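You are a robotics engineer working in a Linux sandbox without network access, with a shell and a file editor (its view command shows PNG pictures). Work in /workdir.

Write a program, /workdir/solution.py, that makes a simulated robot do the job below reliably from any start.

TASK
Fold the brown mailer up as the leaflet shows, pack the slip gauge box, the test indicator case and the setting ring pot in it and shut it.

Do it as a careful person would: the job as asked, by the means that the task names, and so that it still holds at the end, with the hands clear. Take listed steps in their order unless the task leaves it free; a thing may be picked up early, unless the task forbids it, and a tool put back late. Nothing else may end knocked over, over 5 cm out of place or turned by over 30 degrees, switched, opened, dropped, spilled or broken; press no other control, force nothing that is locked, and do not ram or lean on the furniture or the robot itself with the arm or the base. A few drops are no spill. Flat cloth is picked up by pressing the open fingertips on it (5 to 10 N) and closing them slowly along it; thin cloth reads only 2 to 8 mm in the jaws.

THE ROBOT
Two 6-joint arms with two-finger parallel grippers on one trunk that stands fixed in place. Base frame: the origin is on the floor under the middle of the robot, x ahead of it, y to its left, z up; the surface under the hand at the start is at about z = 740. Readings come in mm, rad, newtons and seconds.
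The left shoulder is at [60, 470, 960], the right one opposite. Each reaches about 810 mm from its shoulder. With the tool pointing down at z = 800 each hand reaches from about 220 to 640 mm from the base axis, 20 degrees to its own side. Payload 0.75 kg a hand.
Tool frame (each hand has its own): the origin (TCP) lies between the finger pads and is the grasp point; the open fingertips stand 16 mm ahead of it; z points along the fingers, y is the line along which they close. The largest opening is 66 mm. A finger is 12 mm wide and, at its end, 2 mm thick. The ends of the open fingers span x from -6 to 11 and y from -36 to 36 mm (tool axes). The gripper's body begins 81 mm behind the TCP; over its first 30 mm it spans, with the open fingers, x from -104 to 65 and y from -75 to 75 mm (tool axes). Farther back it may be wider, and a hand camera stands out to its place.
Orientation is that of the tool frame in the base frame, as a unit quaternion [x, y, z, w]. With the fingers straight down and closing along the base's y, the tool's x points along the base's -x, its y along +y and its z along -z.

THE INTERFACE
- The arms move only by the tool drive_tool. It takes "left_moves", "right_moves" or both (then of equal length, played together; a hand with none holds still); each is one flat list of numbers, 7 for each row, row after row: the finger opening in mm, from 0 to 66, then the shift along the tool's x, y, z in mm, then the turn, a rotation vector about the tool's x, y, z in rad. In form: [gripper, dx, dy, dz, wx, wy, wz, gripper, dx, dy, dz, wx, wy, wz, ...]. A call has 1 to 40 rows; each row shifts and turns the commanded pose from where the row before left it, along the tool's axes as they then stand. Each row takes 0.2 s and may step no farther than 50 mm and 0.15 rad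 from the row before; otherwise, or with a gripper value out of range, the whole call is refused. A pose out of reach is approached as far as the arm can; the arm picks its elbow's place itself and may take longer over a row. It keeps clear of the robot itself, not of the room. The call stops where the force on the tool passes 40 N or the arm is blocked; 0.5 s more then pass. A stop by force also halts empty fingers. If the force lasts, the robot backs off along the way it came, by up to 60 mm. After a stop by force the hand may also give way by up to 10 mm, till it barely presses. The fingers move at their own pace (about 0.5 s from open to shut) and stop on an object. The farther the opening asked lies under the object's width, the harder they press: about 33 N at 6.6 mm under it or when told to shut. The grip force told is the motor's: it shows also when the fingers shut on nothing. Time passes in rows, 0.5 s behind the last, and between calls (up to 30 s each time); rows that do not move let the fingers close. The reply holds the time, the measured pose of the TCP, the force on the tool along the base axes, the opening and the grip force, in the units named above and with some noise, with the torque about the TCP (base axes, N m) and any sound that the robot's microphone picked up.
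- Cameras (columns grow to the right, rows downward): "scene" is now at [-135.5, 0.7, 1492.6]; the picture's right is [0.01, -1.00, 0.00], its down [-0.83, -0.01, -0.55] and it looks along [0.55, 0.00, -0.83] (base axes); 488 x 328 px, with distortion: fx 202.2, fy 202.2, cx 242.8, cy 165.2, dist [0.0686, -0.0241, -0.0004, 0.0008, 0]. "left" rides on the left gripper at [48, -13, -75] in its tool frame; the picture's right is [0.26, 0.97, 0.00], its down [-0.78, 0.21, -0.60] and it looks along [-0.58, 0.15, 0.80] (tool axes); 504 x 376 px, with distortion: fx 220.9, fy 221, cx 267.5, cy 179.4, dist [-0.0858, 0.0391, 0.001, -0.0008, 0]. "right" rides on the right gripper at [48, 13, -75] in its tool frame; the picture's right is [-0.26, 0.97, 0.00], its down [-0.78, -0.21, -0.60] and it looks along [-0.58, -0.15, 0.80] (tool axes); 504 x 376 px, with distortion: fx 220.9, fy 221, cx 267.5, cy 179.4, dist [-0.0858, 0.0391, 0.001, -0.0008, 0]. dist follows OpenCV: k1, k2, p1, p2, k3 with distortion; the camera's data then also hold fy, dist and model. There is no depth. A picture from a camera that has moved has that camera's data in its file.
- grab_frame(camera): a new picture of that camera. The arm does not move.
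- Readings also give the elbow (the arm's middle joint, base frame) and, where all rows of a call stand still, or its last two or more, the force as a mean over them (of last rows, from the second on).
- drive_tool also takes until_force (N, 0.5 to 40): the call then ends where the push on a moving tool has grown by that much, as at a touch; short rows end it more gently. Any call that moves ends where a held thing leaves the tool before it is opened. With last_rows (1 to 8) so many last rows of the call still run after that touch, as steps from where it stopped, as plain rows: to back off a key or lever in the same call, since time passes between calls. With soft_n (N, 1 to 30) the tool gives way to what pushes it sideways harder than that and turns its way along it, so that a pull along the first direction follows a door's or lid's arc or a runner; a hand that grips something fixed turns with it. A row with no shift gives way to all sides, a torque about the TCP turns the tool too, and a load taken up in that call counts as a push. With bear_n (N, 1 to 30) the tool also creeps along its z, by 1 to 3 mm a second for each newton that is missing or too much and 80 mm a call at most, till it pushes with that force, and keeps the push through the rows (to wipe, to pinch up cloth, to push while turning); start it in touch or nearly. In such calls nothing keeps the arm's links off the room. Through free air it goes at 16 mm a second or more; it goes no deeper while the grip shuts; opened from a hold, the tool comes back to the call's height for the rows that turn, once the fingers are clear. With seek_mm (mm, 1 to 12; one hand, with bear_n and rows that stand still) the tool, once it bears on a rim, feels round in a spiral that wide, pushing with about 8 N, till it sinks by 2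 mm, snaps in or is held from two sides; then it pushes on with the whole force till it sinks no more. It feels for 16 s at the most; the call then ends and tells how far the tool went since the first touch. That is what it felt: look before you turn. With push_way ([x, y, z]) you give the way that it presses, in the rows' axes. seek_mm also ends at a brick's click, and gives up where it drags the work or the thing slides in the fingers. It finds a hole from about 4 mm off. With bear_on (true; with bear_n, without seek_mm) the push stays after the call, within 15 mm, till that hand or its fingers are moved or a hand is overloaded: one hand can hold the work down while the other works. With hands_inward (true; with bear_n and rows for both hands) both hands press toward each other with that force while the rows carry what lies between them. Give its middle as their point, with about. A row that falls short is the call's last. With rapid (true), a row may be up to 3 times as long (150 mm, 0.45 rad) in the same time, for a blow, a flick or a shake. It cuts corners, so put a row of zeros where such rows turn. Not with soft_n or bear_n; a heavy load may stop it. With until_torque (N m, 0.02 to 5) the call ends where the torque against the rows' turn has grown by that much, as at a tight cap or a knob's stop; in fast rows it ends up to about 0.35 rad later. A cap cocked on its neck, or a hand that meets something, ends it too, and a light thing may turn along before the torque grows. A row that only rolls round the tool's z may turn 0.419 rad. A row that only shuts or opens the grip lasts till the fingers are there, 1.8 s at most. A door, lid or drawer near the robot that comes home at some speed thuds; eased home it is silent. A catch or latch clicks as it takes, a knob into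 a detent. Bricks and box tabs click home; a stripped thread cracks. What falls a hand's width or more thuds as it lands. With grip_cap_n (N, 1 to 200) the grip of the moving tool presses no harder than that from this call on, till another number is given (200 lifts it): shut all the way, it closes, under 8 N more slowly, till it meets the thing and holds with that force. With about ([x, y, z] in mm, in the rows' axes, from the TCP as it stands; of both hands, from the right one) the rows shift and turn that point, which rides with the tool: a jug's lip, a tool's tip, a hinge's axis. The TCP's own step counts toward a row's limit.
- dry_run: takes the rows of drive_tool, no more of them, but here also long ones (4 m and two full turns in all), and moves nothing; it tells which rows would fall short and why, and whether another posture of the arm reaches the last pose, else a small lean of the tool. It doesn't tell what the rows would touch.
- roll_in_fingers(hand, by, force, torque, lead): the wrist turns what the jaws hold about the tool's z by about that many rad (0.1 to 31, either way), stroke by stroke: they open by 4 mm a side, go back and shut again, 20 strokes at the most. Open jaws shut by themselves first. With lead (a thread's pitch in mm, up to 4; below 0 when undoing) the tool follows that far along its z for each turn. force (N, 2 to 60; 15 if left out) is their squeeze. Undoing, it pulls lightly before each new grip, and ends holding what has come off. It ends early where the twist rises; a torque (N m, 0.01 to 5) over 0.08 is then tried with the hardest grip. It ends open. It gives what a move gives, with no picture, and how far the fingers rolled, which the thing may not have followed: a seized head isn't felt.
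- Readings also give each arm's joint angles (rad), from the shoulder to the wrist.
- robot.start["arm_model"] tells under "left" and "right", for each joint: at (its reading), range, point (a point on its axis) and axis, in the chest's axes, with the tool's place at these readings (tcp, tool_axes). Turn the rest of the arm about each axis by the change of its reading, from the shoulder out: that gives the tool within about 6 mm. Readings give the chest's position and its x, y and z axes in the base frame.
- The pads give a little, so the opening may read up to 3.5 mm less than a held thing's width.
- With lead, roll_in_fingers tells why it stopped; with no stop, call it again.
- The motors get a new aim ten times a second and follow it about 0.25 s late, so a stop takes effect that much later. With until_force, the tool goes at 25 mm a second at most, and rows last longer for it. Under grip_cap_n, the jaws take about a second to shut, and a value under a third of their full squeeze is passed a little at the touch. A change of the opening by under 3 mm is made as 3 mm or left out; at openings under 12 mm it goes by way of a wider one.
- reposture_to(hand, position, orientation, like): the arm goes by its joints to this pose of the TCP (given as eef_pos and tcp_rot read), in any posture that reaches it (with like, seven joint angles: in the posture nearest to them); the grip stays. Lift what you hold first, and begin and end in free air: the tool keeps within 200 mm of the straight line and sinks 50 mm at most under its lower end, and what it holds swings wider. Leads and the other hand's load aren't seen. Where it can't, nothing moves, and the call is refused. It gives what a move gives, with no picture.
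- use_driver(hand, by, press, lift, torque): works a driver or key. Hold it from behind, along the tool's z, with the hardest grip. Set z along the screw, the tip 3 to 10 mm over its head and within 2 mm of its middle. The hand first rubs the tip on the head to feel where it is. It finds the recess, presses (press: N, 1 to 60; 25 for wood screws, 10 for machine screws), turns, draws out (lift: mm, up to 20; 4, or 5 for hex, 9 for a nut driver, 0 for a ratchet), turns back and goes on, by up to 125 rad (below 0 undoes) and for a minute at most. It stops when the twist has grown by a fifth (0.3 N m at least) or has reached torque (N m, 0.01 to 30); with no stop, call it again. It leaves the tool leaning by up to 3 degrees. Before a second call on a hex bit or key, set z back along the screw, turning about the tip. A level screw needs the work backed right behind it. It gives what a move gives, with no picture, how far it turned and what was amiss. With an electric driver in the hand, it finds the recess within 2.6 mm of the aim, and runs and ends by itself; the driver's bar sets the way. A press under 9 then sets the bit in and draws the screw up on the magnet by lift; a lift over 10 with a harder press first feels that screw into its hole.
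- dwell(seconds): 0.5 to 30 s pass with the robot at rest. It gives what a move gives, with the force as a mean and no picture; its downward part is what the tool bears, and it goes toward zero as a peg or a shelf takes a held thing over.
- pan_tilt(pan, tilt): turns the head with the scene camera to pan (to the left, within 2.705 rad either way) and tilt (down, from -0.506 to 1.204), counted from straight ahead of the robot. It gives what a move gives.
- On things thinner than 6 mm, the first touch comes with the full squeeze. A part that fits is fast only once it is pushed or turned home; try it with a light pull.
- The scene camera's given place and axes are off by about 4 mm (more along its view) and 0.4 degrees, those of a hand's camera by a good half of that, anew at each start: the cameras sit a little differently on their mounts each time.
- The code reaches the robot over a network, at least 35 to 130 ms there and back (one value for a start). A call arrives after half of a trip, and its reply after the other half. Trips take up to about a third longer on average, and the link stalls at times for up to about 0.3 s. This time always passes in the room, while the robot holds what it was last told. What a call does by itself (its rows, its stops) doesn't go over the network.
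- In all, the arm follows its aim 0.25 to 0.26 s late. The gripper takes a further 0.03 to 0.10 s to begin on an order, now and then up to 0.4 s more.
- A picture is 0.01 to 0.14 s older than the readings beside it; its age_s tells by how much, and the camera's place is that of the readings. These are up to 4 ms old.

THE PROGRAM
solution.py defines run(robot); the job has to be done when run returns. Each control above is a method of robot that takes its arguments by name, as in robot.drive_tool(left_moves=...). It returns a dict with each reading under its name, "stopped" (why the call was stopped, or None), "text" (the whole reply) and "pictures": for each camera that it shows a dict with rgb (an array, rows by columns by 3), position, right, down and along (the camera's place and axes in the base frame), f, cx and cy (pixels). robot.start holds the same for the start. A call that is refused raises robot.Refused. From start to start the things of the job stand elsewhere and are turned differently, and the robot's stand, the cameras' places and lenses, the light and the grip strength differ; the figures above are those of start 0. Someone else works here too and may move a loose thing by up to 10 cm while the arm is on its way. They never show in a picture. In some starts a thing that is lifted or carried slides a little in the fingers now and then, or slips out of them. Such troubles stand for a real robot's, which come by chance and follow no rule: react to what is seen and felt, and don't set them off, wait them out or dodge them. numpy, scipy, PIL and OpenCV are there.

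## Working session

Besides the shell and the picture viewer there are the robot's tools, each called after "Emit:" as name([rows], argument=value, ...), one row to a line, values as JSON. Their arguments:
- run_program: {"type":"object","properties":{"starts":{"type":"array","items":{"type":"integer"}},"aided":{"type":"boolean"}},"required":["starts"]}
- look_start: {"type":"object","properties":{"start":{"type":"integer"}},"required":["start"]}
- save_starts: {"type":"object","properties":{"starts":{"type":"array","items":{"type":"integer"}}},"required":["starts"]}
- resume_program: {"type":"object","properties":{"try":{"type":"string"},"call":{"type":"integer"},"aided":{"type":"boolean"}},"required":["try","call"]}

Start 0 reads:
time_s: 0.0
left_eef_pos: [329.7, 125.9, 1011.6]
left_tcp_rot: [0.002, 1.0, 0.006, -0.004]
left_wrist_force: [0.1, 0.8, 0.5]
left_wrist_torque: [0.02, -0.03, -0.01]
left_grip_width: 66.0
left_gripper_force: 0.1
left_joint angles: [0.906, 0.283, 0.0, 1.354, 0.0, 1.518, 0.902]
left_elbow: [146.9, 358.9, 1230.9]
right_eef_pos: [356.1, -216.8, 1039.6]
right_tcp_rot: [-0.002, 1.0, -0.005, -0.006]
right_wrist_force: [0.0, -0.1, -1.0]
right_wrist_torque: [-0.02, 0.04, 0.0]
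right_grip_width: 66.0
right_gripper_force: 0.0
right_joint angles: [0.707, 0.113, 0.0, 1.496, 0.002, 1.548, 0.703]
right_elbow: [131.0, -408.9, 1251.1]
chest position: [-0.1, -0.1, 960.1]
chest axes: [[1.0, -0.0002, 0.0], [0.0002, 1.0, 0.0], [0.0, 0.0, 1.0]]
head pan, tilt: [0.009, 0.984]
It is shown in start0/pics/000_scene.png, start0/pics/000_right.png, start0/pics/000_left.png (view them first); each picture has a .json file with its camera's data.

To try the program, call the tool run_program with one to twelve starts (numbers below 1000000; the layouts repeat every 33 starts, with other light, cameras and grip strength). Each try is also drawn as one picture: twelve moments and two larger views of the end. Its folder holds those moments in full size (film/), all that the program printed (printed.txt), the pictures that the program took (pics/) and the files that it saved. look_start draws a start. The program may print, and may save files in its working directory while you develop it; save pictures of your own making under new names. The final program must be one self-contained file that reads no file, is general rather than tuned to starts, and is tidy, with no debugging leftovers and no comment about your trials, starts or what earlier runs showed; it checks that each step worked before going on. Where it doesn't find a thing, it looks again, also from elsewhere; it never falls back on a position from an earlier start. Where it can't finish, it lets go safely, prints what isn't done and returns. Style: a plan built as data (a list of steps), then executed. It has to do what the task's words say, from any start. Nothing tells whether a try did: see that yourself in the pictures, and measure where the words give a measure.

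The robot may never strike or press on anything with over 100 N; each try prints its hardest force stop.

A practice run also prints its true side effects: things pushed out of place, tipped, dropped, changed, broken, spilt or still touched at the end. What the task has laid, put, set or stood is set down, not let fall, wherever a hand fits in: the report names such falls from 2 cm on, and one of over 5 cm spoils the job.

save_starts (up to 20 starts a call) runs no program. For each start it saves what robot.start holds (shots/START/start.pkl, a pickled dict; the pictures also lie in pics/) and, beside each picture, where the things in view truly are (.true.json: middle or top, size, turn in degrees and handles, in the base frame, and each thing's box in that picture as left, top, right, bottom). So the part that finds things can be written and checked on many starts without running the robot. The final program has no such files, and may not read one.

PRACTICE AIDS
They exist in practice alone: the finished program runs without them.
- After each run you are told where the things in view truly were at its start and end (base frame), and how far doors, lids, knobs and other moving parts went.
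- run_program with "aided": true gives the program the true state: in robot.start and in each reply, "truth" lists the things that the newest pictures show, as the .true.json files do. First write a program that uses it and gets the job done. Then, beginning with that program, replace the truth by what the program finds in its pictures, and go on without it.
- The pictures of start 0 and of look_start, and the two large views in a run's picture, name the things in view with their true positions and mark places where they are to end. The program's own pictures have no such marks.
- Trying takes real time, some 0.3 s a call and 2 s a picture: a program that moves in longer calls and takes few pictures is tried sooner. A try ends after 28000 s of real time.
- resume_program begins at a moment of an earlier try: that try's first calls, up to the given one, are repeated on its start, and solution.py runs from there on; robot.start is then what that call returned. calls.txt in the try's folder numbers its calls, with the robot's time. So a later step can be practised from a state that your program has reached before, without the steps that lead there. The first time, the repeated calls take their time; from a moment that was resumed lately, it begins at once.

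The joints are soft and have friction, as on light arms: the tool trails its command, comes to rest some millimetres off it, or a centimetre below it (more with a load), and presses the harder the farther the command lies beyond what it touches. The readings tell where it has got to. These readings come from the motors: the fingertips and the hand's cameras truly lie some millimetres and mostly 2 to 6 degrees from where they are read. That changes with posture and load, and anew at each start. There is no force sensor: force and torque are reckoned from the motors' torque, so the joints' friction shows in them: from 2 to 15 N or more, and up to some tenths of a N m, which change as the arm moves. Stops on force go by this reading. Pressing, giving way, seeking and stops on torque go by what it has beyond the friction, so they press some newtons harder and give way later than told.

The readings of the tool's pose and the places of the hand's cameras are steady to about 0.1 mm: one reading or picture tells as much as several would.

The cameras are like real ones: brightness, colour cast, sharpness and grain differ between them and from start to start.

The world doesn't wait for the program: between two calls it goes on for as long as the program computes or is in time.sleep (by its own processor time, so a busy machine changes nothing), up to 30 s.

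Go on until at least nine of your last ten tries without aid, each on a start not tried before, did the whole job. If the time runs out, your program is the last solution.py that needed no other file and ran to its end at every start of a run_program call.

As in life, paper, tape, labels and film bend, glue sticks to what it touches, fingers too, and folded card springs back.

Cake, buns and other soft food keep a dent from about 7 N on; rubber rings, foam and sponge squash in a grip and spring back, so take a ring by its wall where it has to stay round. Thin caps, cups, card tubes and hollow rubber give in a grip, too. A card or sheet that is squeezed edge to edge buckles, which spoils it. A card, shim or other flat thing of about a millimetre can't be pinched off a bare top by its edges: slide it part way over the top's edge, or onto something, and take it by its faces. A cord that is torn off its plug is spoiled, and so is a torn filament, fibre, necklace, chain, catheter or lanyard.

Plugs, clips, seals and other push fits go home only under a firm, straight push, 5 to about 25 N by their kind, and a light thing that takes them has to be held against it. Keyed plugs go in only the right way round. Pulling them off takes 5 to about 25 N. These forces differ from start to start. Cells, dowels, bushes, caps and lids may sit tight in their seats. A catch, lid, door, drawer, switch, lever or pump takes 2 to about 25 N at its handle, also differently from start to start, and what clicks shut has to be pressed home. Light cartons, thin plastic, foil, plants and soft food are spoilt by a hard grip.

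```bash
cd /workdir; ls -laR . | head -50; cat start0/pics/*.json; nproc; free -g; python3 --version
```

```text
.:
total 16
drwxr-xr-x  4 agent agent 4096 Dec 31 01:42 .
drwxr-xr-x 22 root  root  4096 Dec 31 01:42 ..
drwxr-xr-x  2 agent agent 4096 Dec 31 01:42 pics
drwxr-xr-x  3 agent agent 4096 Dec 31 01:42 start0

./pics:
total 8
drwxr-xr-x 2 agent agent 4096 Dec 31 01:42 .
drwxr-xr-x 4 agent agent 4096 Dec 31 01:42 ..

./start0:
total 12
drwxr-xr-x 3 agent agent 4096 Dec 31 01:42 .
drwxr-xr-x 4 agent agent 4096 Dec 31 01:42 ..
drwxr-xr-x 2 agent agent 4096 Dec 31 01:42 pics

./start0/pics:
total 888
drwxr-xr-x 2 agent agent   4096 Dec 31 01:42 .
drwxr-xr-x 3 agent agent   4096 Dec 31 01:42 ..
-rw-r--r-- 1 agent agent    274 Jan  1  1970 000_left.json
-rw-r--r-- 1 agent agent 292114 Jan  1  1970 000_left.png
-rw-r--r-- 1 agent agent    276 Jan  1  1970 000_right.json
-rw-r--r-- 1 agent agent 318001 Jan  1  1970 000_right.png
-rw-r--r-- 1 agent agent    271 Jan  1  1970 000_scene.json
-rw-r--r-- 1 agent agent 270573 Jan  1  1970 000_scene.png
{"position": [283.1, 113.1, 1087.0], "right": [-0.2517, 0.9677, 0.0149], "down": [0.7819, 0.1942, 0.5924], "along": [0.5704, 0.1608, -0.8055], "f": 220.9, "cx": 267.5, "cy": 179.4, "fy": 221.0, "dist": [-0.0858, 0.0391, 0.001, -0.0008, 0], "model": "radial", "age_s": 0.119}{"position": [309.2, -203.7, 1115.0], "right": [0.2546, 0.967, -0.0119], "down": [0.7831, -0.1989, 0.5892], "along": [0.5673, -0.1594, -0.8079], "f": 220.9, "cx": 267.5, "cy": 179.4, "fy": 221.0, "dist": [-0.0858, 0.0391, 0.001, -0.0008, 0], "model": "radial", "age_s": 0.099}{"position": [-135.5, 0.7, 1492.6], "right": [0.0085, -1.0, 0.0], "down": [-0.8326, -0.0071, -0.5538], "along": [0.5538, 0.0047, -0.8326], "f": 202.2, "cx": 242.8, "cy": 165.2, "fy": 202.2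, "dist": [0.0686, -0.0241, -0.0004, 0.0008, 0], "model": "radial", "age_s": 0.112}2
               total        used        free      shared  buff/cache   available
Mem:               3           0           3           0           0           3
Swap:              0           0           0
Python 3.13.15
```

View /workdir/start0/pics/000_scene.png

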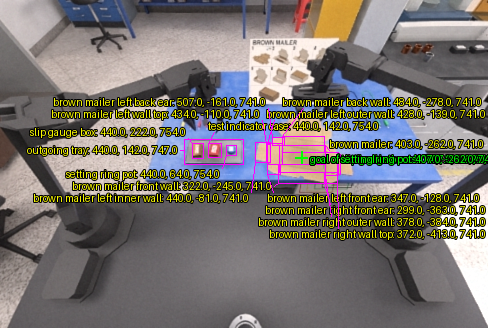

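View /workdir/start0/pics/000_left.png

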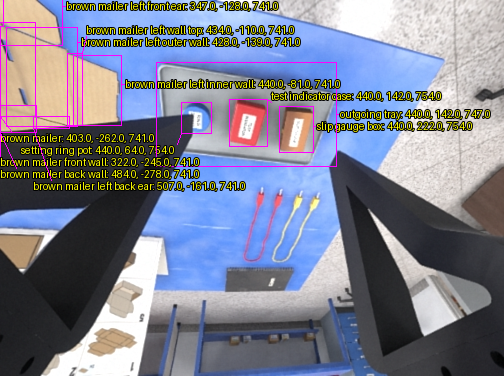

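View /workdir/start0/pics/000_right.png

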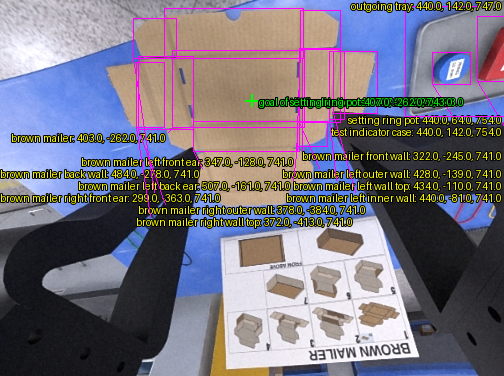

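Emit:
save_starts(starts=[0,1,2,3,4,5,6,7,8,9,10,11,12,13,14,15,16,17,18,19])

```text
shots/0: start.pkl, pics/000_scene.true.json, pics/000_right.true.json, pics/000_left.true.json
shots/1: start.pkl, pics/000_scene.true.json, pics/000_right.true.json, pics/000_left.true.json
shots/2: start.pkl, pics/000_scene.true.json, pics/000_right.true.json, pics/000_left.true.json
shots/3: start.pkl, pics/000_scene.true.json, pics/000_right.true.json, pics/000_left.true.json
shots/4: start.pkl, pics/000_scene.true.json, pics/000_right.true.json, pics/000_left.true.json
shots/5: start.pkl, pics/000_scene.true.json, pics/000_right.true.json, pics/000_left.true.json
shots/6: start.pkl, pics/000_scene.true.json, pics/000_right.true.json, pics/000_left.true.json
shots/7: start.pkl, pics/000_scene.true.json, pics/000_right.true.json, pics/000_left.true.json
shots/8: start.pkl, pics/000_scene.true.json, pics/000_right.true.json, pics/000_left.true.json
shots/9: start.pkl, pics/000_scene.true.json, pics/000_right.true.json, pics/000_left.true.json
shots/10: start.pkl, pics/000_scene.true.json, pics/000_right.true.json, pics/000_left.true.json
shots/11: start.pkl, pics/000_scene.true.json, pics/000_right.true.json, pics/000_left.true.json
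shots/12: start.pkl, pics/000_scene.true.json, pics/000_right.true.json, pics/000_left.true.json
shots/13: start.pkl, pics/000_scene.true.json, pics/000_right.true.json, pics/000_left.true.json
shots/14: start.pkl, pics/000_scene.true.json, pics/000_right.true.json, pics/000_left.true.json
shots/15: start.pkl, pics/000_scene.true.json, pics/000_right.true.json, pics/000_left.true.json
shots/16: start.pkl, pics/000_scene.true.json, pics/000_right.true.json, pics/000_left.true.json
shots/17: start.pkl, pics/000_scene.true.json, pics/000_right.true.json, pics/000_left.true.json
shots/18: start.pkl, pics/000_scene.true.json, pics/000_right.true.json, pics/000_left.true.json
shots/19: start.pkl, pics/000_scene.true.json, pics/000_right.true.json, pics/000_left.true.json
```

Emit:
look_start(start=1)

```text
time_s: 0.0
left_eef_pos: [282.8, 55.7, 1052.2]
left_tcp_rot: [0.003, 1.0, 0.007, -0.003]
left_wrist_force: [-0.4, -0.4, 0.0]
left_wrist_torque: [-0.04, 0.03, 0.02]
left_grip_width: 66.0
left_gripper_force: 0.1
left_joint angles: [1.077, 0.419, 0.0, 1.012, 0.0, 1.728, 1.072]
left_elbow: [143.9, 314.9, 1210.0]
right_eef_pos: [424.4, -320.9, 1008.9]
right_tcp_rot: [-0.002, 1.0, -0.003, -0.007]
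right_wrist_force: [0.0, -0.2, 0.7]
right_wrist_torque: [0.01, 0.03, 0.07]
right_grip_width: 66.0
right_gripper_force: 0.0
right_joint angles: [0.387, 0.134, 0.0, 1.571, 0.0, 1.45, 0.384]
right_elbow: [152.0, -431.9, 1249.1]
chest position: [-0.1, 0.1, 960.0]
chest axes: [[1.0, 0.0, 0.0], [0.0, 1.0, 0.0], [0.0, 0.0, 1.0]]
head pan, tilt: [-0.033, 1.117]
pictures: runs/002_start1/pics/000_scene.png, runs/002_start1/pics/000_right.png, runs/002_start1/pics/000_left.png
```

```bash
cd /workdir; ls shots/0 shots/0/pics; cat shots/0/pics/000_right.true.json | python3 -m json.tool | tr -d ' \n' | sed 's/},{/},\n{/g'; echo; python3 -c "
import pickle
d=pickle.load(open('shots/0/start.pkl','rb'))
for k,v in d.items():
    if k!='pictures': print(k, v)
for k,v in d['pictures'].items():
    print(k,{a:(b if a!='rgb' else b.shape) for a,b in v.items()})
"; pip list 2>/dev/null
```

```text
shots/0:
pics
start.pkl

shots/0/pics:
000_left.json
000_left.png
000_left.true.json
000_right.json
000_right.png
000_right.true.json
000_scene.json
000_scene.png
000_scene.true.json
{"time_s":0.0,"things":[{"name":"brownmailer","centre":[403.0,-262.0,741.0],"size":[196.0,113.0,3.0],"yaw":-102.0,"tilt":0,"foot_top_z":[740.0,743.0],"box":[172,50,304,127]},
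{"name":"slipgaugebox","centre":[440.0,222.0,754.0],"size":[72.0,42.0,20.0],"yaw":4.0,"tilt":0,"foot_top_z":[744.0,764.0]},
{"name":"brownmailerinside","top":[407.0,-262.0,743.0],"size":[152.0,86.0],"yaw":-102.0},
{"name":"testindicatorcase","centre":[440.0,142.0,754.0],"size":[68.0,46.0,21.0],"yaw":-5.0,"tilt":0,"foot_top_z":[744.0,765.0],"box":[477,16,544,81]},
{"name":"settingringpot","centre":[440.0,64.0,754.0],"size":[42.0,42.0,21.0],"yaw":0.0,"tilt":0,"foot_top_z":[744.0,765.0],"box":[432,52,470,84]},
{"name":"outgoingtray","centre":[440.0,142.0,747.0],"size":[140.0,260.0,14.0],"yaw":0.0,"tilt":0,"foot_top_z":[740.0,754.0],"box":[405,-21,550,116]},
{"name":"brownmailerfrontwall","centre":[322.0,-245.0,741.0],"moves":"turns","axis":[0.2,0.98,0.0],"pivot":[348.0,-250.0,741.0],"now":0.0,"shut_open":[90.0,0.0],"box":[164,8,303,58]},
{"name":"brownmailerleftfrontear","centre":[347.0,-128.0,741.0],"handles":[[355.0,-109.0,741.0]],"moves":"turns","axis":[0.98,-0.2,0.0],"pivot":[340.0,-152.0,741.0],"now":-0.0,"shut_open":[90.0,0.0],"box":[300,10,340,49]},
{"name":"brownmailerleftouterwall","centre":[428.0,-139.0,741.0],"moves":"turns","axis":[0.98,-0.2,0.0],"pivot":[423.0,-165.0,741.0],"now":-0.0,"shut_open":[90.0,0.0],"box":[299,48,340,122]},
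{"name":"brownmailerleftwalltop","centre":[434.0,-110.0,741.0],"moves":"turns","axis":[0.98,-0.2,0.0],"pivot":[433.0,-113.0,741.0],"now":0.0,"shut_open":[90.0,0.0],"box":[329,51,344,119]},
{"name":"brownmailerbackwall","centre":[484.0,-278.0,741.0],"moves":"turns","axis":[-0.2,-0.98,0.0],"pivot":[458.0,-273.0,741.0],"now":-0.0,"shut_open":[90.0,0.0],"box":[193,121,299,151]},
{"name":"brownmailerleftinnerwall","centre":[440.0,-81.0,741.0],"handles":[[443.0,-63.0,741.0]],"moves":"turns","axis":[0.98,-0.2,0.0],"pivot":[435.0,-107.0,741.0],"now":0.0,"shut_open":[90.0,0.0],"box":[333,51,377,113]},
{"name":"brownmailerleftbackear","centre":[507.0,-161.0,741.0],"handles":[[507.0,-141.0,741.0]],"moves":"turns","axis":[0.98,-0.2,0.0],"pivot":[504.0,-185.0,741.0],"now":0.0,"shut_open":[90.0,0.0],"box":[297,121,327,146]},
{"name":"brownmailerrightfrontear","centre":[299.0,-363.0,741.0],"handles":[[299.0,-383.0,741.0]],"moves":"turns","axis":[-0.98,0.2,0.0],"pivot":[302.0,-338.0,741.0],"now":-0.0,"shut_open":[90.0,0.0],"box":[133,18,176,58]},
{"name":"brownmailerrightouterwall","centre":[378.0,-384.0,741.0],"moves":"turns","axis":[-0.98,0.2,0.0],"pivot":[383.0,-358.0,741.0],"now":-0.0,"shut_open":[90.0,0.0],"box":[138,56,193,129]},
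{"name":"brownmailerrightwalltop","centre":[372.0,-413.0,741.0],"moves":"turns","axis":[-0.98,0.2,0.0],"pivot":[373.0,-410.0,741.0],"now":0.0,"shut_open":[90.0,0.0],"box":[136,62,164,127]}]}
stopped None
text time_s: 0.0
left_eef_pos: [329.7, 125.9, 1011.6]
left_tcp_rot: [0.002, 1.0, 0.006, -0.004]
left_wrist_force: [0.1, 0.8, 0.5]
left_wrist_torque: [0.02, -0.03, -0.01]
left_grip_width: 66.0
left_gripper_force: 0.1
left_joint angles: [0.906, 0.283, 0.0, 1.354, 0.0, 1.518, 0.902]
left_elbow: [146.9, 358.9, 1230.9]
right_eef_pos: [356.1, -216.8, 1039.6]
right_tcp_rot: [-0.002, 1.0, -0.005, -0.006]
right_wrist_force: [0.0, -0.1, -1.0]
right_wrist_torque: [-0.02, 0.04, 0.0]
right_grip_width: 66.0
right_gripper_force: 0.0
right_joint angles: [0.707, 0.113, 0.0, 1.496, 0.002, 1.548, 0.703]
right_elbow: [131.0, -408.9, 1251.1]
chest position: [-0.1, -0.1, 960.1]
chest axes: [[1.0, -0.0002, 0.0], [0.0002, 1.0, 0.0], [0.0, 0.0, 1.0]]
head pan, tilt: [0.009, 0.984]
time_s 0.0
left_eef_pos [329.7, 125.9, 1011.6]
left_tcp_rot [0.002, 1.0, 0.006, -0.004]
left_wrist_force [0.1, 0.8, 0.5]
left_wrist_torque [0.02, -0.03, -0.01]
left_grip_width 66.0
left_gripper_force 0.1
left_joint angles [0.906, 0.283, 0.0, 1.354, 0.0, 1.518, 0.902]
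left_elbow [146.9, 358.9, 1230.9]
right_eef_pos [356.1, -216.8, 1039.6]
right_tcp_rot [-0.002, 1.0, -0.005, -0.006]
right_wrist_force [0.0, -0.1, -1.0]
right_wrist_torque [-0.02, 0.04, 0.0]
right_grip_width 66.0
right_gripper_force 0.0
right_joint angles [0.707, 0.113, 0.0, 1.496, 0.002, 1.548, 0.703]
right_elbow [131.0, -408.9, 1251.1]
chest position [-0.1, -0.1, 960.1]
chest axes [[1.0, -0.0002, 0.0], [0.0002, 1.0, 0.0], [0.0, 0.0, 1.0]]
head pan, tilt [0.009, 0.984]
arm_model {'left': {'at': [0.90565, 0.28292, 0.0, 1.35507, 0.00052, 1.51931, 0.90181], 'range': [[-3.05433, 3.05433], [-1.81514, 1.22173], [0.0, 0.0], [0.03491, 3.10669], [-3.05433, 3.05433], [-1.8326, 2.19911], [-3.05433, 3.05433]], 'point': [[60.0, 470.0, -48.0], [60.0, 470.0, 0.0], [60.0, 470.0, 0.0], [147.0, 359.1, 271.4], [270.1, 202.1, 258.0], [331.7, 123.6, 251.3], [330.7, 124.8, 146.6]], 'axis': [[0.0, 0.0, -1.0], [0.7868, 0.6172, 0.0], [0.0, 0.0, 0.0], [0.7868, 0.6172, 0.0], [-0.6158, 0.7851, 0.0671], [0.7868, 0.6172, -0.0004], [0.01, -0.0121, 0.9999]], 'slides': [False, False, False, False, False, False, False], 'tcp': [329.8, 126.0, 51.6], 'tool_axes': [[-1.0, 0.003, 0.0093], [0.0031, 0.9999, 0.0121], [-0.0092, 0.0121, -0.9999]]}, 'right': {'at': [0.70651, 0.11397, 0.0, 1.49627, 0.00122, 1.54793, 0.70267], 'range': [[-3.05433, 3.05433], [-1.81514, 1.22173], [0.0, 0.0], [0.03491, 3.10669], [-3.05433, 3.05433], [-1.8326, 2.19911], [-3.05433, 3.05433]], 'point': [[60.0, -470.0, -48.1], [60.0, -470.0, 0.0], [60.0, -470.0, 0.0], [131.0, -409.4, 291.3], [283.0, -279.7, 283.4], [359.0, -214.9, 279.4], [357.6, -215.9, 174.7]], 'axis': [[0.0, 0.0, 1.0], [-0.6491, 0.7607, 0.0], [0.0, 0.0, 0.0], [-0.6491, 0.7607, 0.0], [0.7601, 0.6486, -0.0395], [-0.6491, 0.7607, 0.0012], [-0.0135, -0.01, -0.9999]], 'slides':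 [False, False, False, False, False, False, False], 'tcp': [356.4, -216.8, 79.7], 'tool_axes': [[-0.9999, -0.0028, 0.0127], [-0.003, 0.9999, -0.0099], [-0.0127, -0.01, -0.9999]]}}
scene {'position': array([-1.3550e+02,  7.0000e-01,  1.4926e+03]), 'right': array([ 0.0085, -1.    ,  0.    ]), 'down': array([-0.8326, -0.0071, -0.5538]), 'along': array([ 0.5538,  0.0047, -0.8326]), 'f': 202.2, 'cx': 242.8, 'cy': 165.2, 'fy': 202.2, 'dist': array([ 0.0686, -0.0241, -0.0004,  0.0008,  0.    ]), 'model': 'radial', 'age_s': 0.112, 'rgb': (328, 488, 3)}
right {'position': array([ 309.2, -203.7, 1115. ]), 'right': array([ 0.2546,  0.967 , -0.0119]), 'down': array([ 0.7831, -0.1989,  0.5892]), 'along': array([ 0.5673, -0.1594, -0.8079]), 'f': 220.9, 'cx': 267.5, 'cy': 179.4, 'fy': 221.0, 'dist': array([-0.0858,  0.0391,  0.001 , -0.0008,  0.    ]), 'model': 'radial', 'age_s': 0.099, 'rgb': (376, 504, 3)}
left {'position': array([ 283.1,  113.1, 1087. ]), 'right': array([-0.2517,  0.9677,  0.0149]), 'down': array([0.7819, 0.1942, 0.5924]), 'along': array([ 0.5704,  0.1608, -0.8055]), 'f': 220.9, 'cx': 267.5, 'cy': 179.4, 'fy': 221.0, 'dist': array([-0.0858,  0.0391,  0.001 , -0.0008,  0.    ]), 'model': 'radial', 'age_s': 0.119, 'rgb': (376, 504, 3)}
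```

```bash
cd /workdir; python3 -c "
import cv2, numpy as np
im=cv2.imread('shots/0/pics/000_right.png')
im=cv2.rotate(im,cv2.ROTATE_180)
cv2.imwrite('/tmp/a.png',cv2.resize(im,None,fx=3,fy=3,interpolation=cv2.INTER_CUBIC))
ims=[cv2.imread(f'shots/{i}/pics/000_scene.png') for i in range(12)]
cv2.imwrite('/tmp/b.png',np.vstack([np.hstack(ims[i*3:i*3+3]) for i in range(4)]))
"; python3 -c "import scipy,cv2,numpy;print(scipy.__version__,cv2.__version__,numpy.__version__)"; python3 -c "import matplotlib; print(matplotlib.__version__)"; python3 -c "import mujoco"; which gcc g++
```

```text
1.16.1 4.12.0 2.3.5Traceback (most recent call last):
  File "<string>", line 1, in <module>
    import matplotlib; print(matplotlib.__version__)
    ^^^^^^^^^^^^^^^^^
ModuleNotFoundError: No module named 'matplotlib'
which: no gcc in (/usr/local/sbin:/usr/local/bin:/usr/sbin:/usr/bin:/sbin:/bin)
which: no g++ in (/usr/local/sbin:/usr/local/bin:/usr/sbin:/usr/bin:/sbin:/bin)
```

View /tmp/a.png

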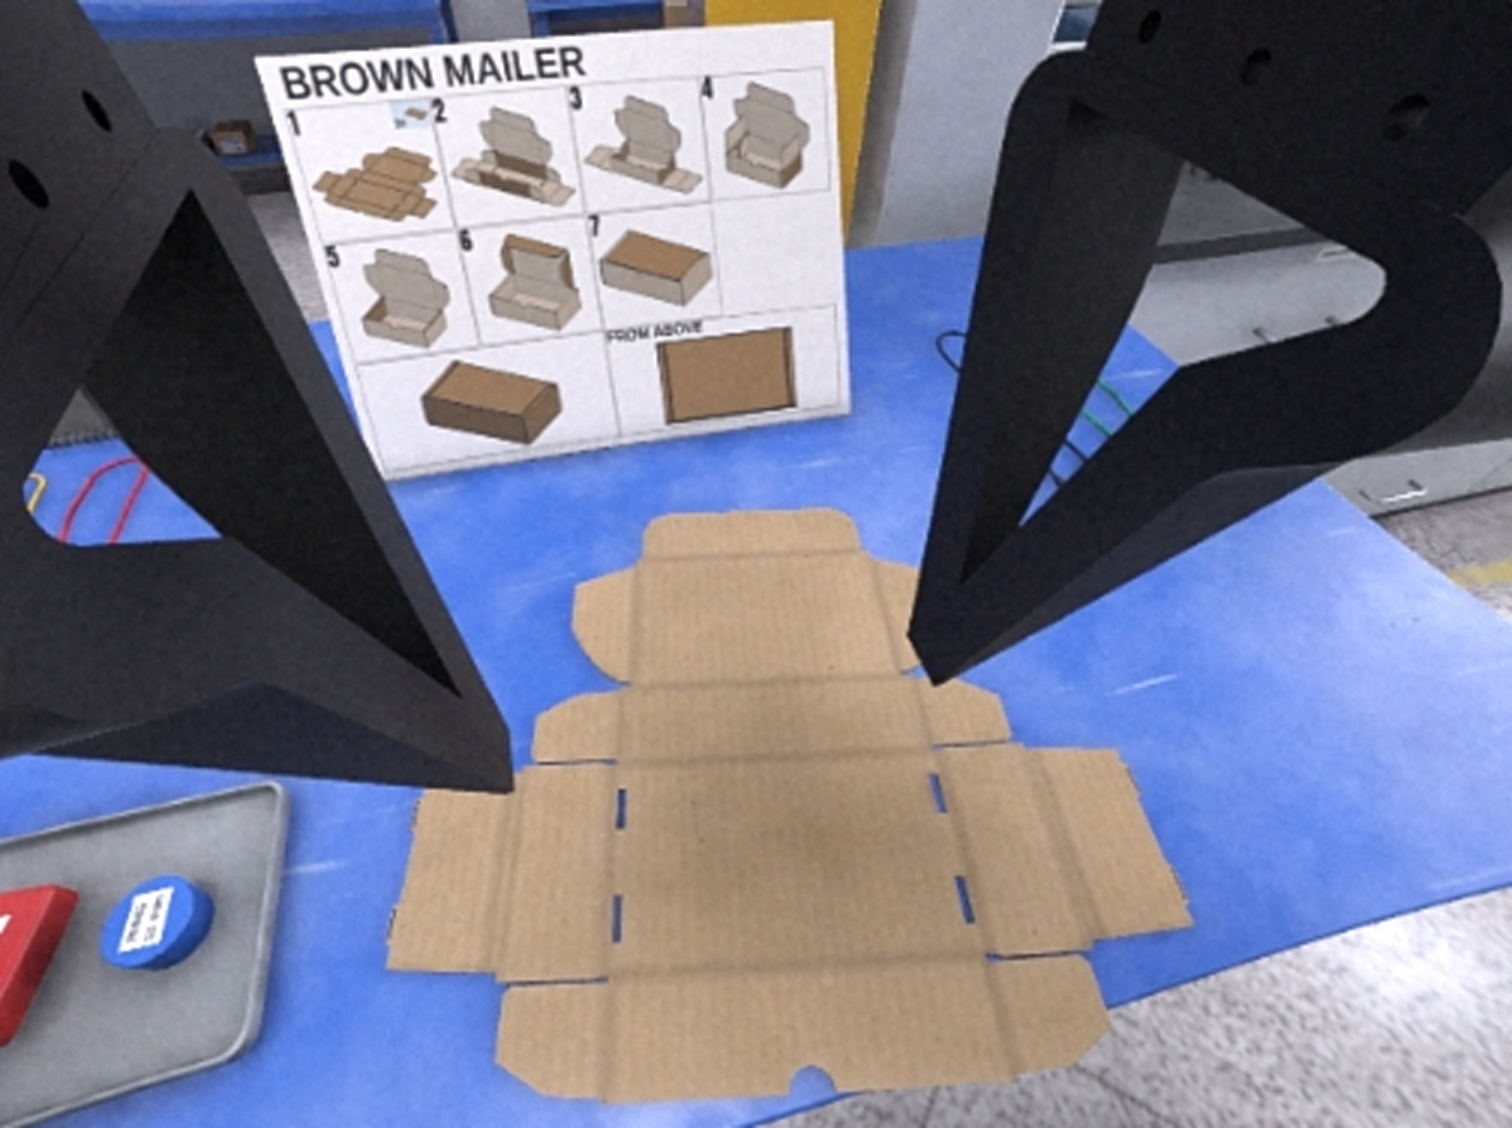

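View /tmp/b.png

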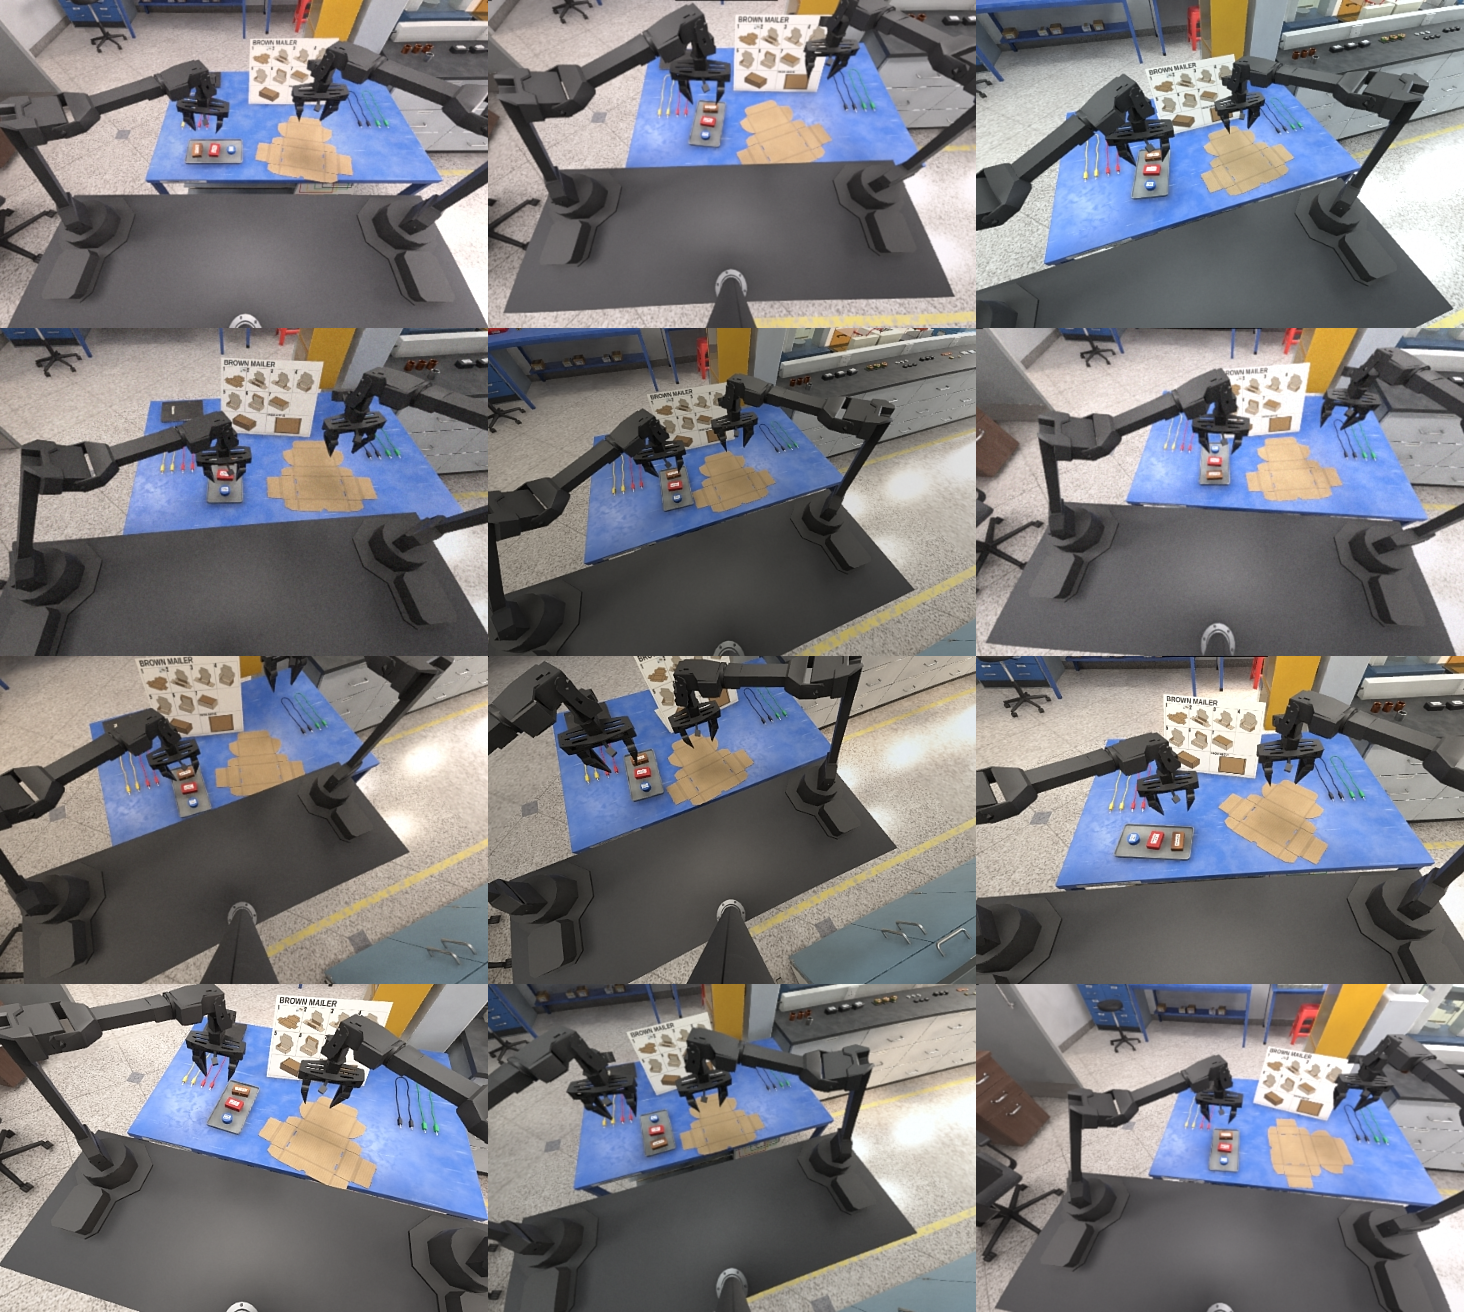

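Emit:
save_starts(starts=[20,21,22,23,24,25,26,27,28,29,30,31,32,33,34,35,44,66])

```text
shots/20: start.pkl, pics/000_scene.true.json, pics/000_right.true.json, pics/000_left.true.json
shots/21: start.pkl, pics/000_scene.true.json, pics/000_right.true.json, pics/000_left.true.json
shots/22: start.pkl, pics/000_scene.true.json, pics/000_right.true.json, pics/000_left.true.json
shots/23: start.pkl, pics/000_scene.true.json, pics/000_right.true.json, pics/000_left.true.json
shots/24: start.pkl, pics/000_scene.true.json, pics/000_right.true.json, pics/000_left.true.json
shots/25: start.pkl, pics/000_scene.true.json, pics/000_right.true.json, pics/000_left.true.json
shots/26: start.pkl, pics/000_scene.true.json, pics/000_right.true.json, pics/000_left.true.json
shots/27: start.pkl, pics/000_scene.true.json, pics/000_right.true.json, pics/000_left.true.json
shots/28: start.pkl, pics/000_scene.true.json, pics/000_right.true.json, pics/000_left.true.json
shots/29: start.pkl, pics/000_scene.true.json, pics/000_right.true.json, pics/000_left.true.json
shots/30: start.pkl, pics/000_scene.true.json, pics/000_right.true.json, pics/000_left.true.json
shots/31: start.pkl, pics/000_scene.true.json, pics/000_right.true.json, pics/000_left.true.json
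shots/32: start.pkl, pics/000_scene.true.json, pics/000_right.true.json, pics/000_left.true.json
shots/33: start.pkl, pics/000_scene.true.json, pics/000_right.true.json, pics/000_left.true.json
shots/34: start.pkl, pics/000_scene.true.json, pics/000_right.true.json, pics/000_left.true.json
shots/35: start.pkl, pics/000_scene.true.json, pics/000_right.true.json, pics/000_left.true.json
shots/44: start.pkl, pics/000_scene.true.json, pics/000_right.true.json, pics/000_left.true.json
shots/66: start.pkl, pics/000_scene.true.json, pics/000_right.true.json, pics/000_left.true.json
```

```bash
cd /workdir; cat > /tmp/tab.py <<'E'
import json,glob,pickle,numpy as np
def truth(i):
    T={}
    for f in glob.glob(f'shots/{i}/pics/*.true.json'):
        for t in json.load(open(f))['things']:
            T[t['name']]=t
    return T
names=set()
for i in list(range(36))+[44,66]:
    T=truth(i); names|=set(T)
    def s(n):
        t=T.get(n)
        if not t: return n[:5]+':--'
        return f"{n[:5]}:{t['centre']} {t['size']} {t['yaw']}"
    print(i,s('brown mailer'),s('outgoing tray'))
    print('     ',s('slip gauge box'),s('test indicator case'),s('setting ring pot'))
print(names)
E
python3 /tmp/tab.py | sed 's/\.0//g'
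```

```text
0 brown:[403, -262, 741] [196, 113, 3] -102 outgo:[440, 142, 747] [140, 260, 14] 0
      slip :[440, 222, 754] [72, 42, 20] 4 test :[440, 142, 754] [68, 46, 21] -5 setti:[440, 64, 754] [42, 42, 21] 0
1 brown:[305, -253, 741] [196, 113, 3] -70 outgo:--
      slip :[523, 75, 754] [72, 42, 20] -94 test :[444, 86, 754] [68, 46, 21] -103 setti:[367, 97, 754] [42, 42, 21] -98
2 brown:[398, -346, 741] [196, 113, 3] -82 outgo:--
      slip :[577, 41, 754] [72, 42, 20] -98 test :[499, 58, 754] [68, 46, 21] -107 setti:[422, 75, 754] [42, 42, 21] -102
3 brown:[360, -369, 741] [196, 113, 3] -96 outgo:[446, 7, 747] [140, 260, 14] -94
      slip :[526, 2, 754] [72, 42, 20] -90 test :[446, 7, 754] [68, 46, 21] -99 setti:[369, 13, 754] [42, 42, 21] -94
4 brown:[387, -242, 741] [196, 113, 3] -88 outgo:[487, 37, 747] [140, 260, 14] -93
      slip :[567, 33, 754] [72, 42, 20] -89 test :[487, 37, 754] [68, 46, 21] -98 setti:[410, 42, 754] [42, 42, 21] -93
5 brown:[403, -304, 741] [196, 113, 3] -82 outgo:--
      slip :[395, 57, 754] [72, 42, 20] 97 test :[475, 61, 754] [68, 46, 21] 88 setti:[553, 65, 754] [42, 42, 21] 93
6 brown:[312, -312, 741] [196, 113, 3] -107 outgo:[358, 19, 747] [140, 260, 14] -95
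      slip :[437, 12, 754] [72, 42, 20] -91 test :[358, 19, 754] [68, 46, 21] -100 setti:[280, 26, 754] [42, 42, 21] -95
7 brown:[361, -150, 741] [196, 113, 3] -81 outgo:--
      slip :[567, 130, 754] [72, 42, 20] -91 test :[487, 136, 754] [68, 46, 21] -100 setti:[410, 143, 754] [42, 42, 21] -95
8 brown:[432, -245, 741] [196, 113, 3] -132 outgo:[382, 180, 747] [140, 260, 14] 173
      slip :[372, 100, 754] [72, 42, 20] 177 test :[382, 180, 754] [68, 46, 21] 168 setti:[392, 257, 754] [42, 42, 21] 173
9 brown:[352, -125, 741] [196, 113, 3] -106 outgo:[474, 218, 747] [140, 260, 14] -95
      slip :[553, 211, 754] [72, 42, 20] -91 test :[474, 218, 754] [68, 46, 21] -100 setti:[396, 224, 754] [42, 42, 21] -95
10 brown:[396, -139, 741] [196, 113, 3] -88 outgo:[483, 175, 747] [140, 260, 14] 92
      slip :[403, 172, 754] [72, 42, 20] 96 test :[483, 175, 754] [68, 46, 21] 87 setti:[561, 178, 754] [42, 42, 21] 92
11 brown:[460, -292, 741] [196, 113, 3] -176 outgo:[420, 42, 747] [140, 260, 14] -88
      slip :[500, 44, 754] [72, 42, 20] -84 test :[420, 42, 754] [68, 46, 21] -93 setti:[342, 40, 754] [42, 42, 21] -88
12 brown:[368, -233, 741] [196, 113, 3] -105 outgo:[410, 133, 747] [140, 260, 14] -86
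      slip :[490, 138, 754] [72, 42, 20] -82 test :[410, 133, 754] [68, 46, 21] -91 setti:[332, 128, 754] [42, 42, 21] -86
13 brown:[417, -262, 741] [196, 113, 3] -79 outgo:[384, 94, 747] [140, 260, 14] -157
      slip :[415, 21, 754] [72, 42, 20] -153 test :[384, 94, 754] [68, 46, 21] -162 setti:[354, 166, 754] [42, 42, 21] -157
14 brown:[339, -64, 741] [196, 113, 3] -86 outgo:[502, 211, 747] [140, 260, 14] 79
      slip :[423, 226, 754] [72, 42, 20] 83 test :[502, 211, 754] [68, 46, 21] 74 setti:[579, 197, 754] [42, 42, 21] 79
15 brown:[479, -287, 741] [196, 113, 3] -108 outgo:[436, 94, 747] [140, 260, 14] 20
      slip :[408, 169, 754] [72, 42, 20] 24 test :[436, 94, 754] [68, 46, 21] 15 setti:[463, 21, 754] [42, 42, 21] 20
16 brown:[321, -134, 741] [196, 113, 3] -90 outgo:[411, 172, 747] [140, 260, 14] -81
      slip :[490, 184, 754] [72, 42, 20] -77 test :[411, 172, 754] [68, 46, 21] -86 setti:[334, 160, 754] [42, 42, 21] -81
17 brown:[426, -152, 741] [196, 113, 3] -106 outgo:[405, 133, 747] [140, 260, 14] -91
      slip :[486, 132, 754] [72, 42, 20] -87 test :[406, 133, 754] [68, 46, 21] -96 setti:[328, 134, 754] [42, 42, 21] -91
18 brown:[430, -258, 741] [196, 113, 3] -90 outgo:[445, 90, 747] [140, 260, 14] -88
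      slip :[525, 93, 754] [72, 42, 20] -84 test :[445, 90, 754] [68, 46, 21] -93 setti:[367, 86, 754] [42, 42, 21] -88
19 brown:[340, -209, 741] [196, 113, 3] -82 outgo:[503, 135, 747] [140, 260, 14] -100
      slip :[582, 121, 754] [72, 42, 20] -96 test :[503, 135, 754] [68, 46, 21] -105 setti:[426, 149, 754] [42, 42, 21] -100
20 brown:[463, -187, 741] [196, 113, 3] -122 outgo:[427, 141, 747] [140, 260, 14] -31
      slip :[469, 209, 754] [72, 42, 20] -27 test :[427, 141, 754] [68, 46, 21] -36 setti:[387, 74, 754] [42, 42, 21] -31
21 brown:[348, -287, 741] [196, 113, 3] -95 outgo:--
      slip :[551, 62, 754] [72, 42, 20] -86 test :[471, 62, 754] [68, 46, 21] -95 setti:[393, 62, 754] [42, 42, 21] -90
22 brown:[364, -213, 741] [196, 113, 3] -79 outgo:--
      slip :[428, 125, 754] [72, 42, 20] 100 test :[508, 134, 754] [68, 46, 21] 91 setti:[585, 143, 754] [42, 42, 21] 96
23 brown:[366, -157, 741] [196, 113, 3] -60 outgo:[466, 155, 747] [140, 260, 14] -97
      slip :[546, 145, 754] [72, 42, 20] -93 test :[466, 155, 754] [68, 46, 21] -102 setti:[389, 165, 754] [42, 42, 21] -97
24 brown:[348, -96, 741] [196, 113, 3] -87 outgo:[473, 246, 747] [140, 260, 14] -93
      slip :[553, 241, 754] [72, 42, 20] -89 test :[473, 246, 754] [68, 46, 21] -98 setti:[395, 250, 754] [42, 42, 21] -93
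25 brown:[436, -322, 741] [196, 113, 3] -70 outgo:[395, 46, 747] [140, 260, 14] -93
      slip :[475, 42, 754] [72, 42, 20] -89 test :[395, 46, 754] [68, 46, 21] -98 setti:[318, 49, 754] [42, 42, 21] -93
26 brown:[358, -87, 741] [196, 113, 3] -54 outgo:--
      slip :[419, 230, 754] [72, 42, 20] 91 test :[499, 226, 754] [68, 46, 21] 82 setti:[577, 221, 754] [42, 42, 21] 87
27 brown:[369, -233, 741] [196, 113, 3] -105 outgo:[379, 61, 747] [140, 260, 14] -86
      slip :[459, 66, 754] [72, 42, 20] -82 test :[379, 61, 754] [68, 46, 21] -91 setti:[301, 55, 754] [42, 42, 21] -86
28 brown:[389, -111, 741] [196, 113, 3] -93 outgo:[437, 250, 747] [140, 260, 14] 164
      slip :[415, 173, 754] [72, 42, 20] 168 test :[437, 250, 754] [68, 46, 21] 159 setti:[458, 326, 754] [42, 42, 21] 164
29 brown:[360, -80, 741] [196, 113, 3] -70 outgo:[472, 211, 747] [140, 260, 14] -109
      slip :[547, 184, 754] [72, 42, 20] -105 test :[472, 211, 754] [68, 46, 21] -114 setti:[398, 237, 754] [42, 42, 21] -109
30 brown:[394, -284, 741] [196, 113, 3] -77 outgo:[430, 151, 747] [140, 260, 14] -84
      slip :[510, 159, 754] [72, 42, 20] -80 test :[430, 151, 754] [68, 46, 21] -89 setti:[352, 143, 754] [42, 42, 21] -84
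31 brown:[471, -247, 741] [196, 113, 3] 129 outgo:--
      slip :[453, 45, 754] [72, 42, 20] 99 test :[533, 52, 754] [68, 46, 21] 90 setti:[610, 58, 754] [42, 42, 21] 95
32 brown:[353, -146, 741] [196, 113, 3] -138 outgo:--
      slip :[575, 93, 754] [72, 42, 20] -99 test :[497, 111, 754] [68, 46, 21] -108 setti:[421, 128, 754] [42, 42, 21] -103
33 brown:[403, -262, 741] [196, 113, 3] -102 outgo:[440, 142, 747] [140, 260, 14] 0
      slip :[440, 222, 754] [72, 42, 20] 4 test :[440, 142, 754] [68, 46, 21] -5 setti:[440, 64, 754] [42, 42, 21] 0
34 brown:[305, -253, 741] [196, 113, 3] -70 outgo:--
      slip :[523, 75, 754] [72, 42, 20] -94 test :[444, 86, 754] [68, 46, 21] -103 setti:[367, 97, 754] [42, 42, 21] -98
35 brown:[398, -346, 741] [196, 113, 3] -82 outgo:--
      slip :[577, 41, 754] [72, 42, 20] -98 test :[499, 58, 754] [68, 46, 21] -107 setti:[422, 75, 754] [42, 42, 21] -102
44 brown:[460, -291, 741] [196, 113, 3] -176 outgo:[420, 42, 747] [140, 260, 14] -88
      slip :[500, 44, 754] [72, 42, 20] -84 test :[420, 42, 754] [68, 46, 21] -93 setti:[342, 40, 754] [42, 42, 21] -88
66 brown:[403, -262, 741] [196, 113, 3] -102 outgo:[440, 142, 747] [140, 260, 14] 0
      slip :[440, 222, 754] [72, 42, 20] 4 test :[440, 142, 754] [68, 46, 21] -5 setti:[440, 64, 754] [42, 42, 21] 0
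{'brown mailer right wall top', 'test indicator case', 'brown mailer right front ear', 'brown mailer front wall', 'outgoing tray', 'black banana plug', 'red banana plug', 'brown mailer right inner wall', 'brown mailer left outer wall', 'brown mailer right outer wall', 'setting ring pot', 'brown mailer right lid wing', 'brown mailer tuck flap', 'brown mailer right back ear', 'brown mailer back wall', 'brown mailer left lid wing', 'slip gauge box', 'brown mailer left inner wall', 'brown mailer left wall top', 'yellow banana plug', 'brown mailer', 'brown mailer left back ear', 'brown mailer lid', 'brown mailer inside', 'brown mailer left front ear'}
```

```bash
cd /workdir; mkdir -p dev; cat > dev/tr.py <<'E'
import json,glob,pickle,numpy as np
def truth(i):
    T={}
    for f in glob.glob(f'/workdir/shots/{i}/pics/*.true.json'):
        for t in json.load(open(f))['things']:
            T[t['name']]=t
    return T
def start(i):
    return pickle.load(open(f'/workdir/shots/{i}/start.pkl','rb'))
E
cat > /tmp/g.py <<'E'
import sys; sys.path.insert(0,'/workdir/dev')
from tr import *
from collections import defaultdict
D=defaultdict(lambda:defaultdict(list))
for i in range(33):
    T=truth(i)
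    m=T['brown mailer']; c=np.array(m['centre']); a=np.radians(m['yaw'])
    R=np.array([[np.cos(a),-np.sin(a),0],[np.sin(a),np.cos(a),0],[0,0,1]])
    for n,t in T.items():
        if n.startswith('brown mailer '):
            for k in ('centre','pivot','top'):
                if k in t: D[n][k].append(R.T@(np.array(t[k])-c))
            if 'axis' in t: D[n]['axis'].append(R.T@np.array(t['axis']))
            if 'handles' in t: D[n]['h'].append(R.T@(np.array(t['handles'][0])-c))
            if 'now' in t: D[n]['now'].append([t['now']]+t['shut_open'])
for n in sorted(D):
    print(n[13:].ljust(18),{k:(np.round(np.mean(v,0),1).tolist()) for k,v in D[n].items()},len(D[n]['centre']))
import cv2
ims=[cv2.imread(f'shots/{i}/pics/000_scene.png') for i in range(12,33)]
for k,im in enumerate(ims): cv2.putText(im,str(k+12),(5,25),0,1,(0,0,255),2)
cv2.imwrite('/tmp/b.png',np.vstack([np.hstack(ims[i*4:i*4+4]) for i in range(5)]))
E
python3 /tmp/g.py
```

```text
back wall          {'centre': [-0.1, 83.2, 0.0], 'pivot': [-0.2, 56.5, 0.0], 'axis': [1.0, 0.0, 0.0], 'now': [0.0, 90.0, 0.0]} 31
front wall         {'centre': [-0.1, -82.8, 0.0], 'pivot': [-0.0, -56.5, 0.0], 'axis': [-1.0, 0.0, 0.0], 'now': [0.0, 90.0, 0.0]} 31
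inside             {'top': [-0.0, 4.0, 2.0]} 0
left back ear      {'centre': [-119.6, 81.8, 0.0], 'pivot': [-94.8, 83.8, 0.0], 'axis': [0.0, 1.0, 0.0], 'h': [-139.4, 77.9, 0.0], 'now': [0.0, 90.0, 0.0]} 23
left front ear     {'centre': [-119.6, -81.7, 0.0], 'pivot': [-94.9, -83.8, 0.0], 'axis': [-0.0, 1.0, 0.0], 'h': [-139.4, -77.8, 0.0], 'now': [0.0, 90.0, 0.0]} 24
left inner wall    {'centre': [-184.2, -0.1, 0.0], 'pivot': [-158.2, -0.0, 0.0], 'axis': [-0.0, 1.0, 0.0], 'h': [-202.4, -0.1, 0.0], 'now': [0.0, 90.0, 0.0]} 24
left lid wing      {'centre': [-106.9, 165.8, 0.0], 'pivot': [-87.2, 162.3, 0.0], 'axis': [0.0, 1.0, 0.0], 'h': [-123.3, 177.7, 0.0], 'now': [0.0, 90.0, 0.0]} 4
left outer wall    {'centre': [-125.1, -0.0, 0.0], 'pivot': [-98.3, 0.0, 0.0], 'axis': [0.0, 1.0, 0.0], 'now': [0.0, 90.0, 0.0]} 28
left wall top      {'centre': [-154.9, 0.1, 0.0], 'pivot': [-151.4, -0.0, 0.0], 'axis': [0.0, 1.0, 0.0], 'now': [0.0, 90.0, 0.0]} 24
lid                {'centre': [0.1, 164.4, 0.0], 'pivot': [0.0, 109.5, 0.0], 'axis': [1.0, -0.0, 0.0], 'now': [0.0, 90.0, 0.0]} 13
right back ear     {'centre': [119.5, 81.8, 0.0], 'pivot': [94.9, 83.9, 0.0], 'axis': [0.0, -1.0, 0.0], 'h': [139.4, 77.9, 0.0], 'now': [0.0, 90.0, 0.0]} 20
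right front ear    {'centre': [119.7, -81.7, 0.0], 'pivot': [94.8, -83.8, 0.0], 'axis': [0.0, -1.0, 0.0], 'h': [139.4, -77.8, 0.0], 'now': [0.0, 90.0, 0.0]} 30
right inner wall   {'centre': [184.2, 0.1, 0.0], 'pivot': [158.2, 0.1, 0.0], 'axis': [0.0, -1.0, 0.0], 'h': [202.5, 0.4, 0.0], 'now': [0.0, 90.0, 0.0]} 11
right lid wing     {'centre': [106.2, 165.8, 0.0], 'pivot': [87.1, 162.8, 0.0], 'axis': [0.0, -1.0, 0.0], 'h': [123.0, 177.9, 0.0], 'now': [0.0, 90.0, 0.0]} 8
right outer wall   {'centre': [125.0, -0.0, 0.0], 'pivot': [98.3, 0.0, 0.0], 'axis': [0.0, -1.0, 0.0], 'now': [0.0, 90.0, 0.0]} 29
right wall top     {'centre': [154.8, -0.0, 0.0], 'pivot': [151.2, 0.0, 0.0], 'axis': [0.0, -1.0, 0.0], 'now': [0.0, 90.0, 0.0]} 18
tuck flap          {'centre': [0.6, 242.1, 0.0], 'pivot': [0.4, 219.0, 0.0], 'axis': [1.0, 0.0, 0.0], 'h': [0.1, 257.4, 0.0], 'now': [0.0, 90.0, 0.0]} 3
```

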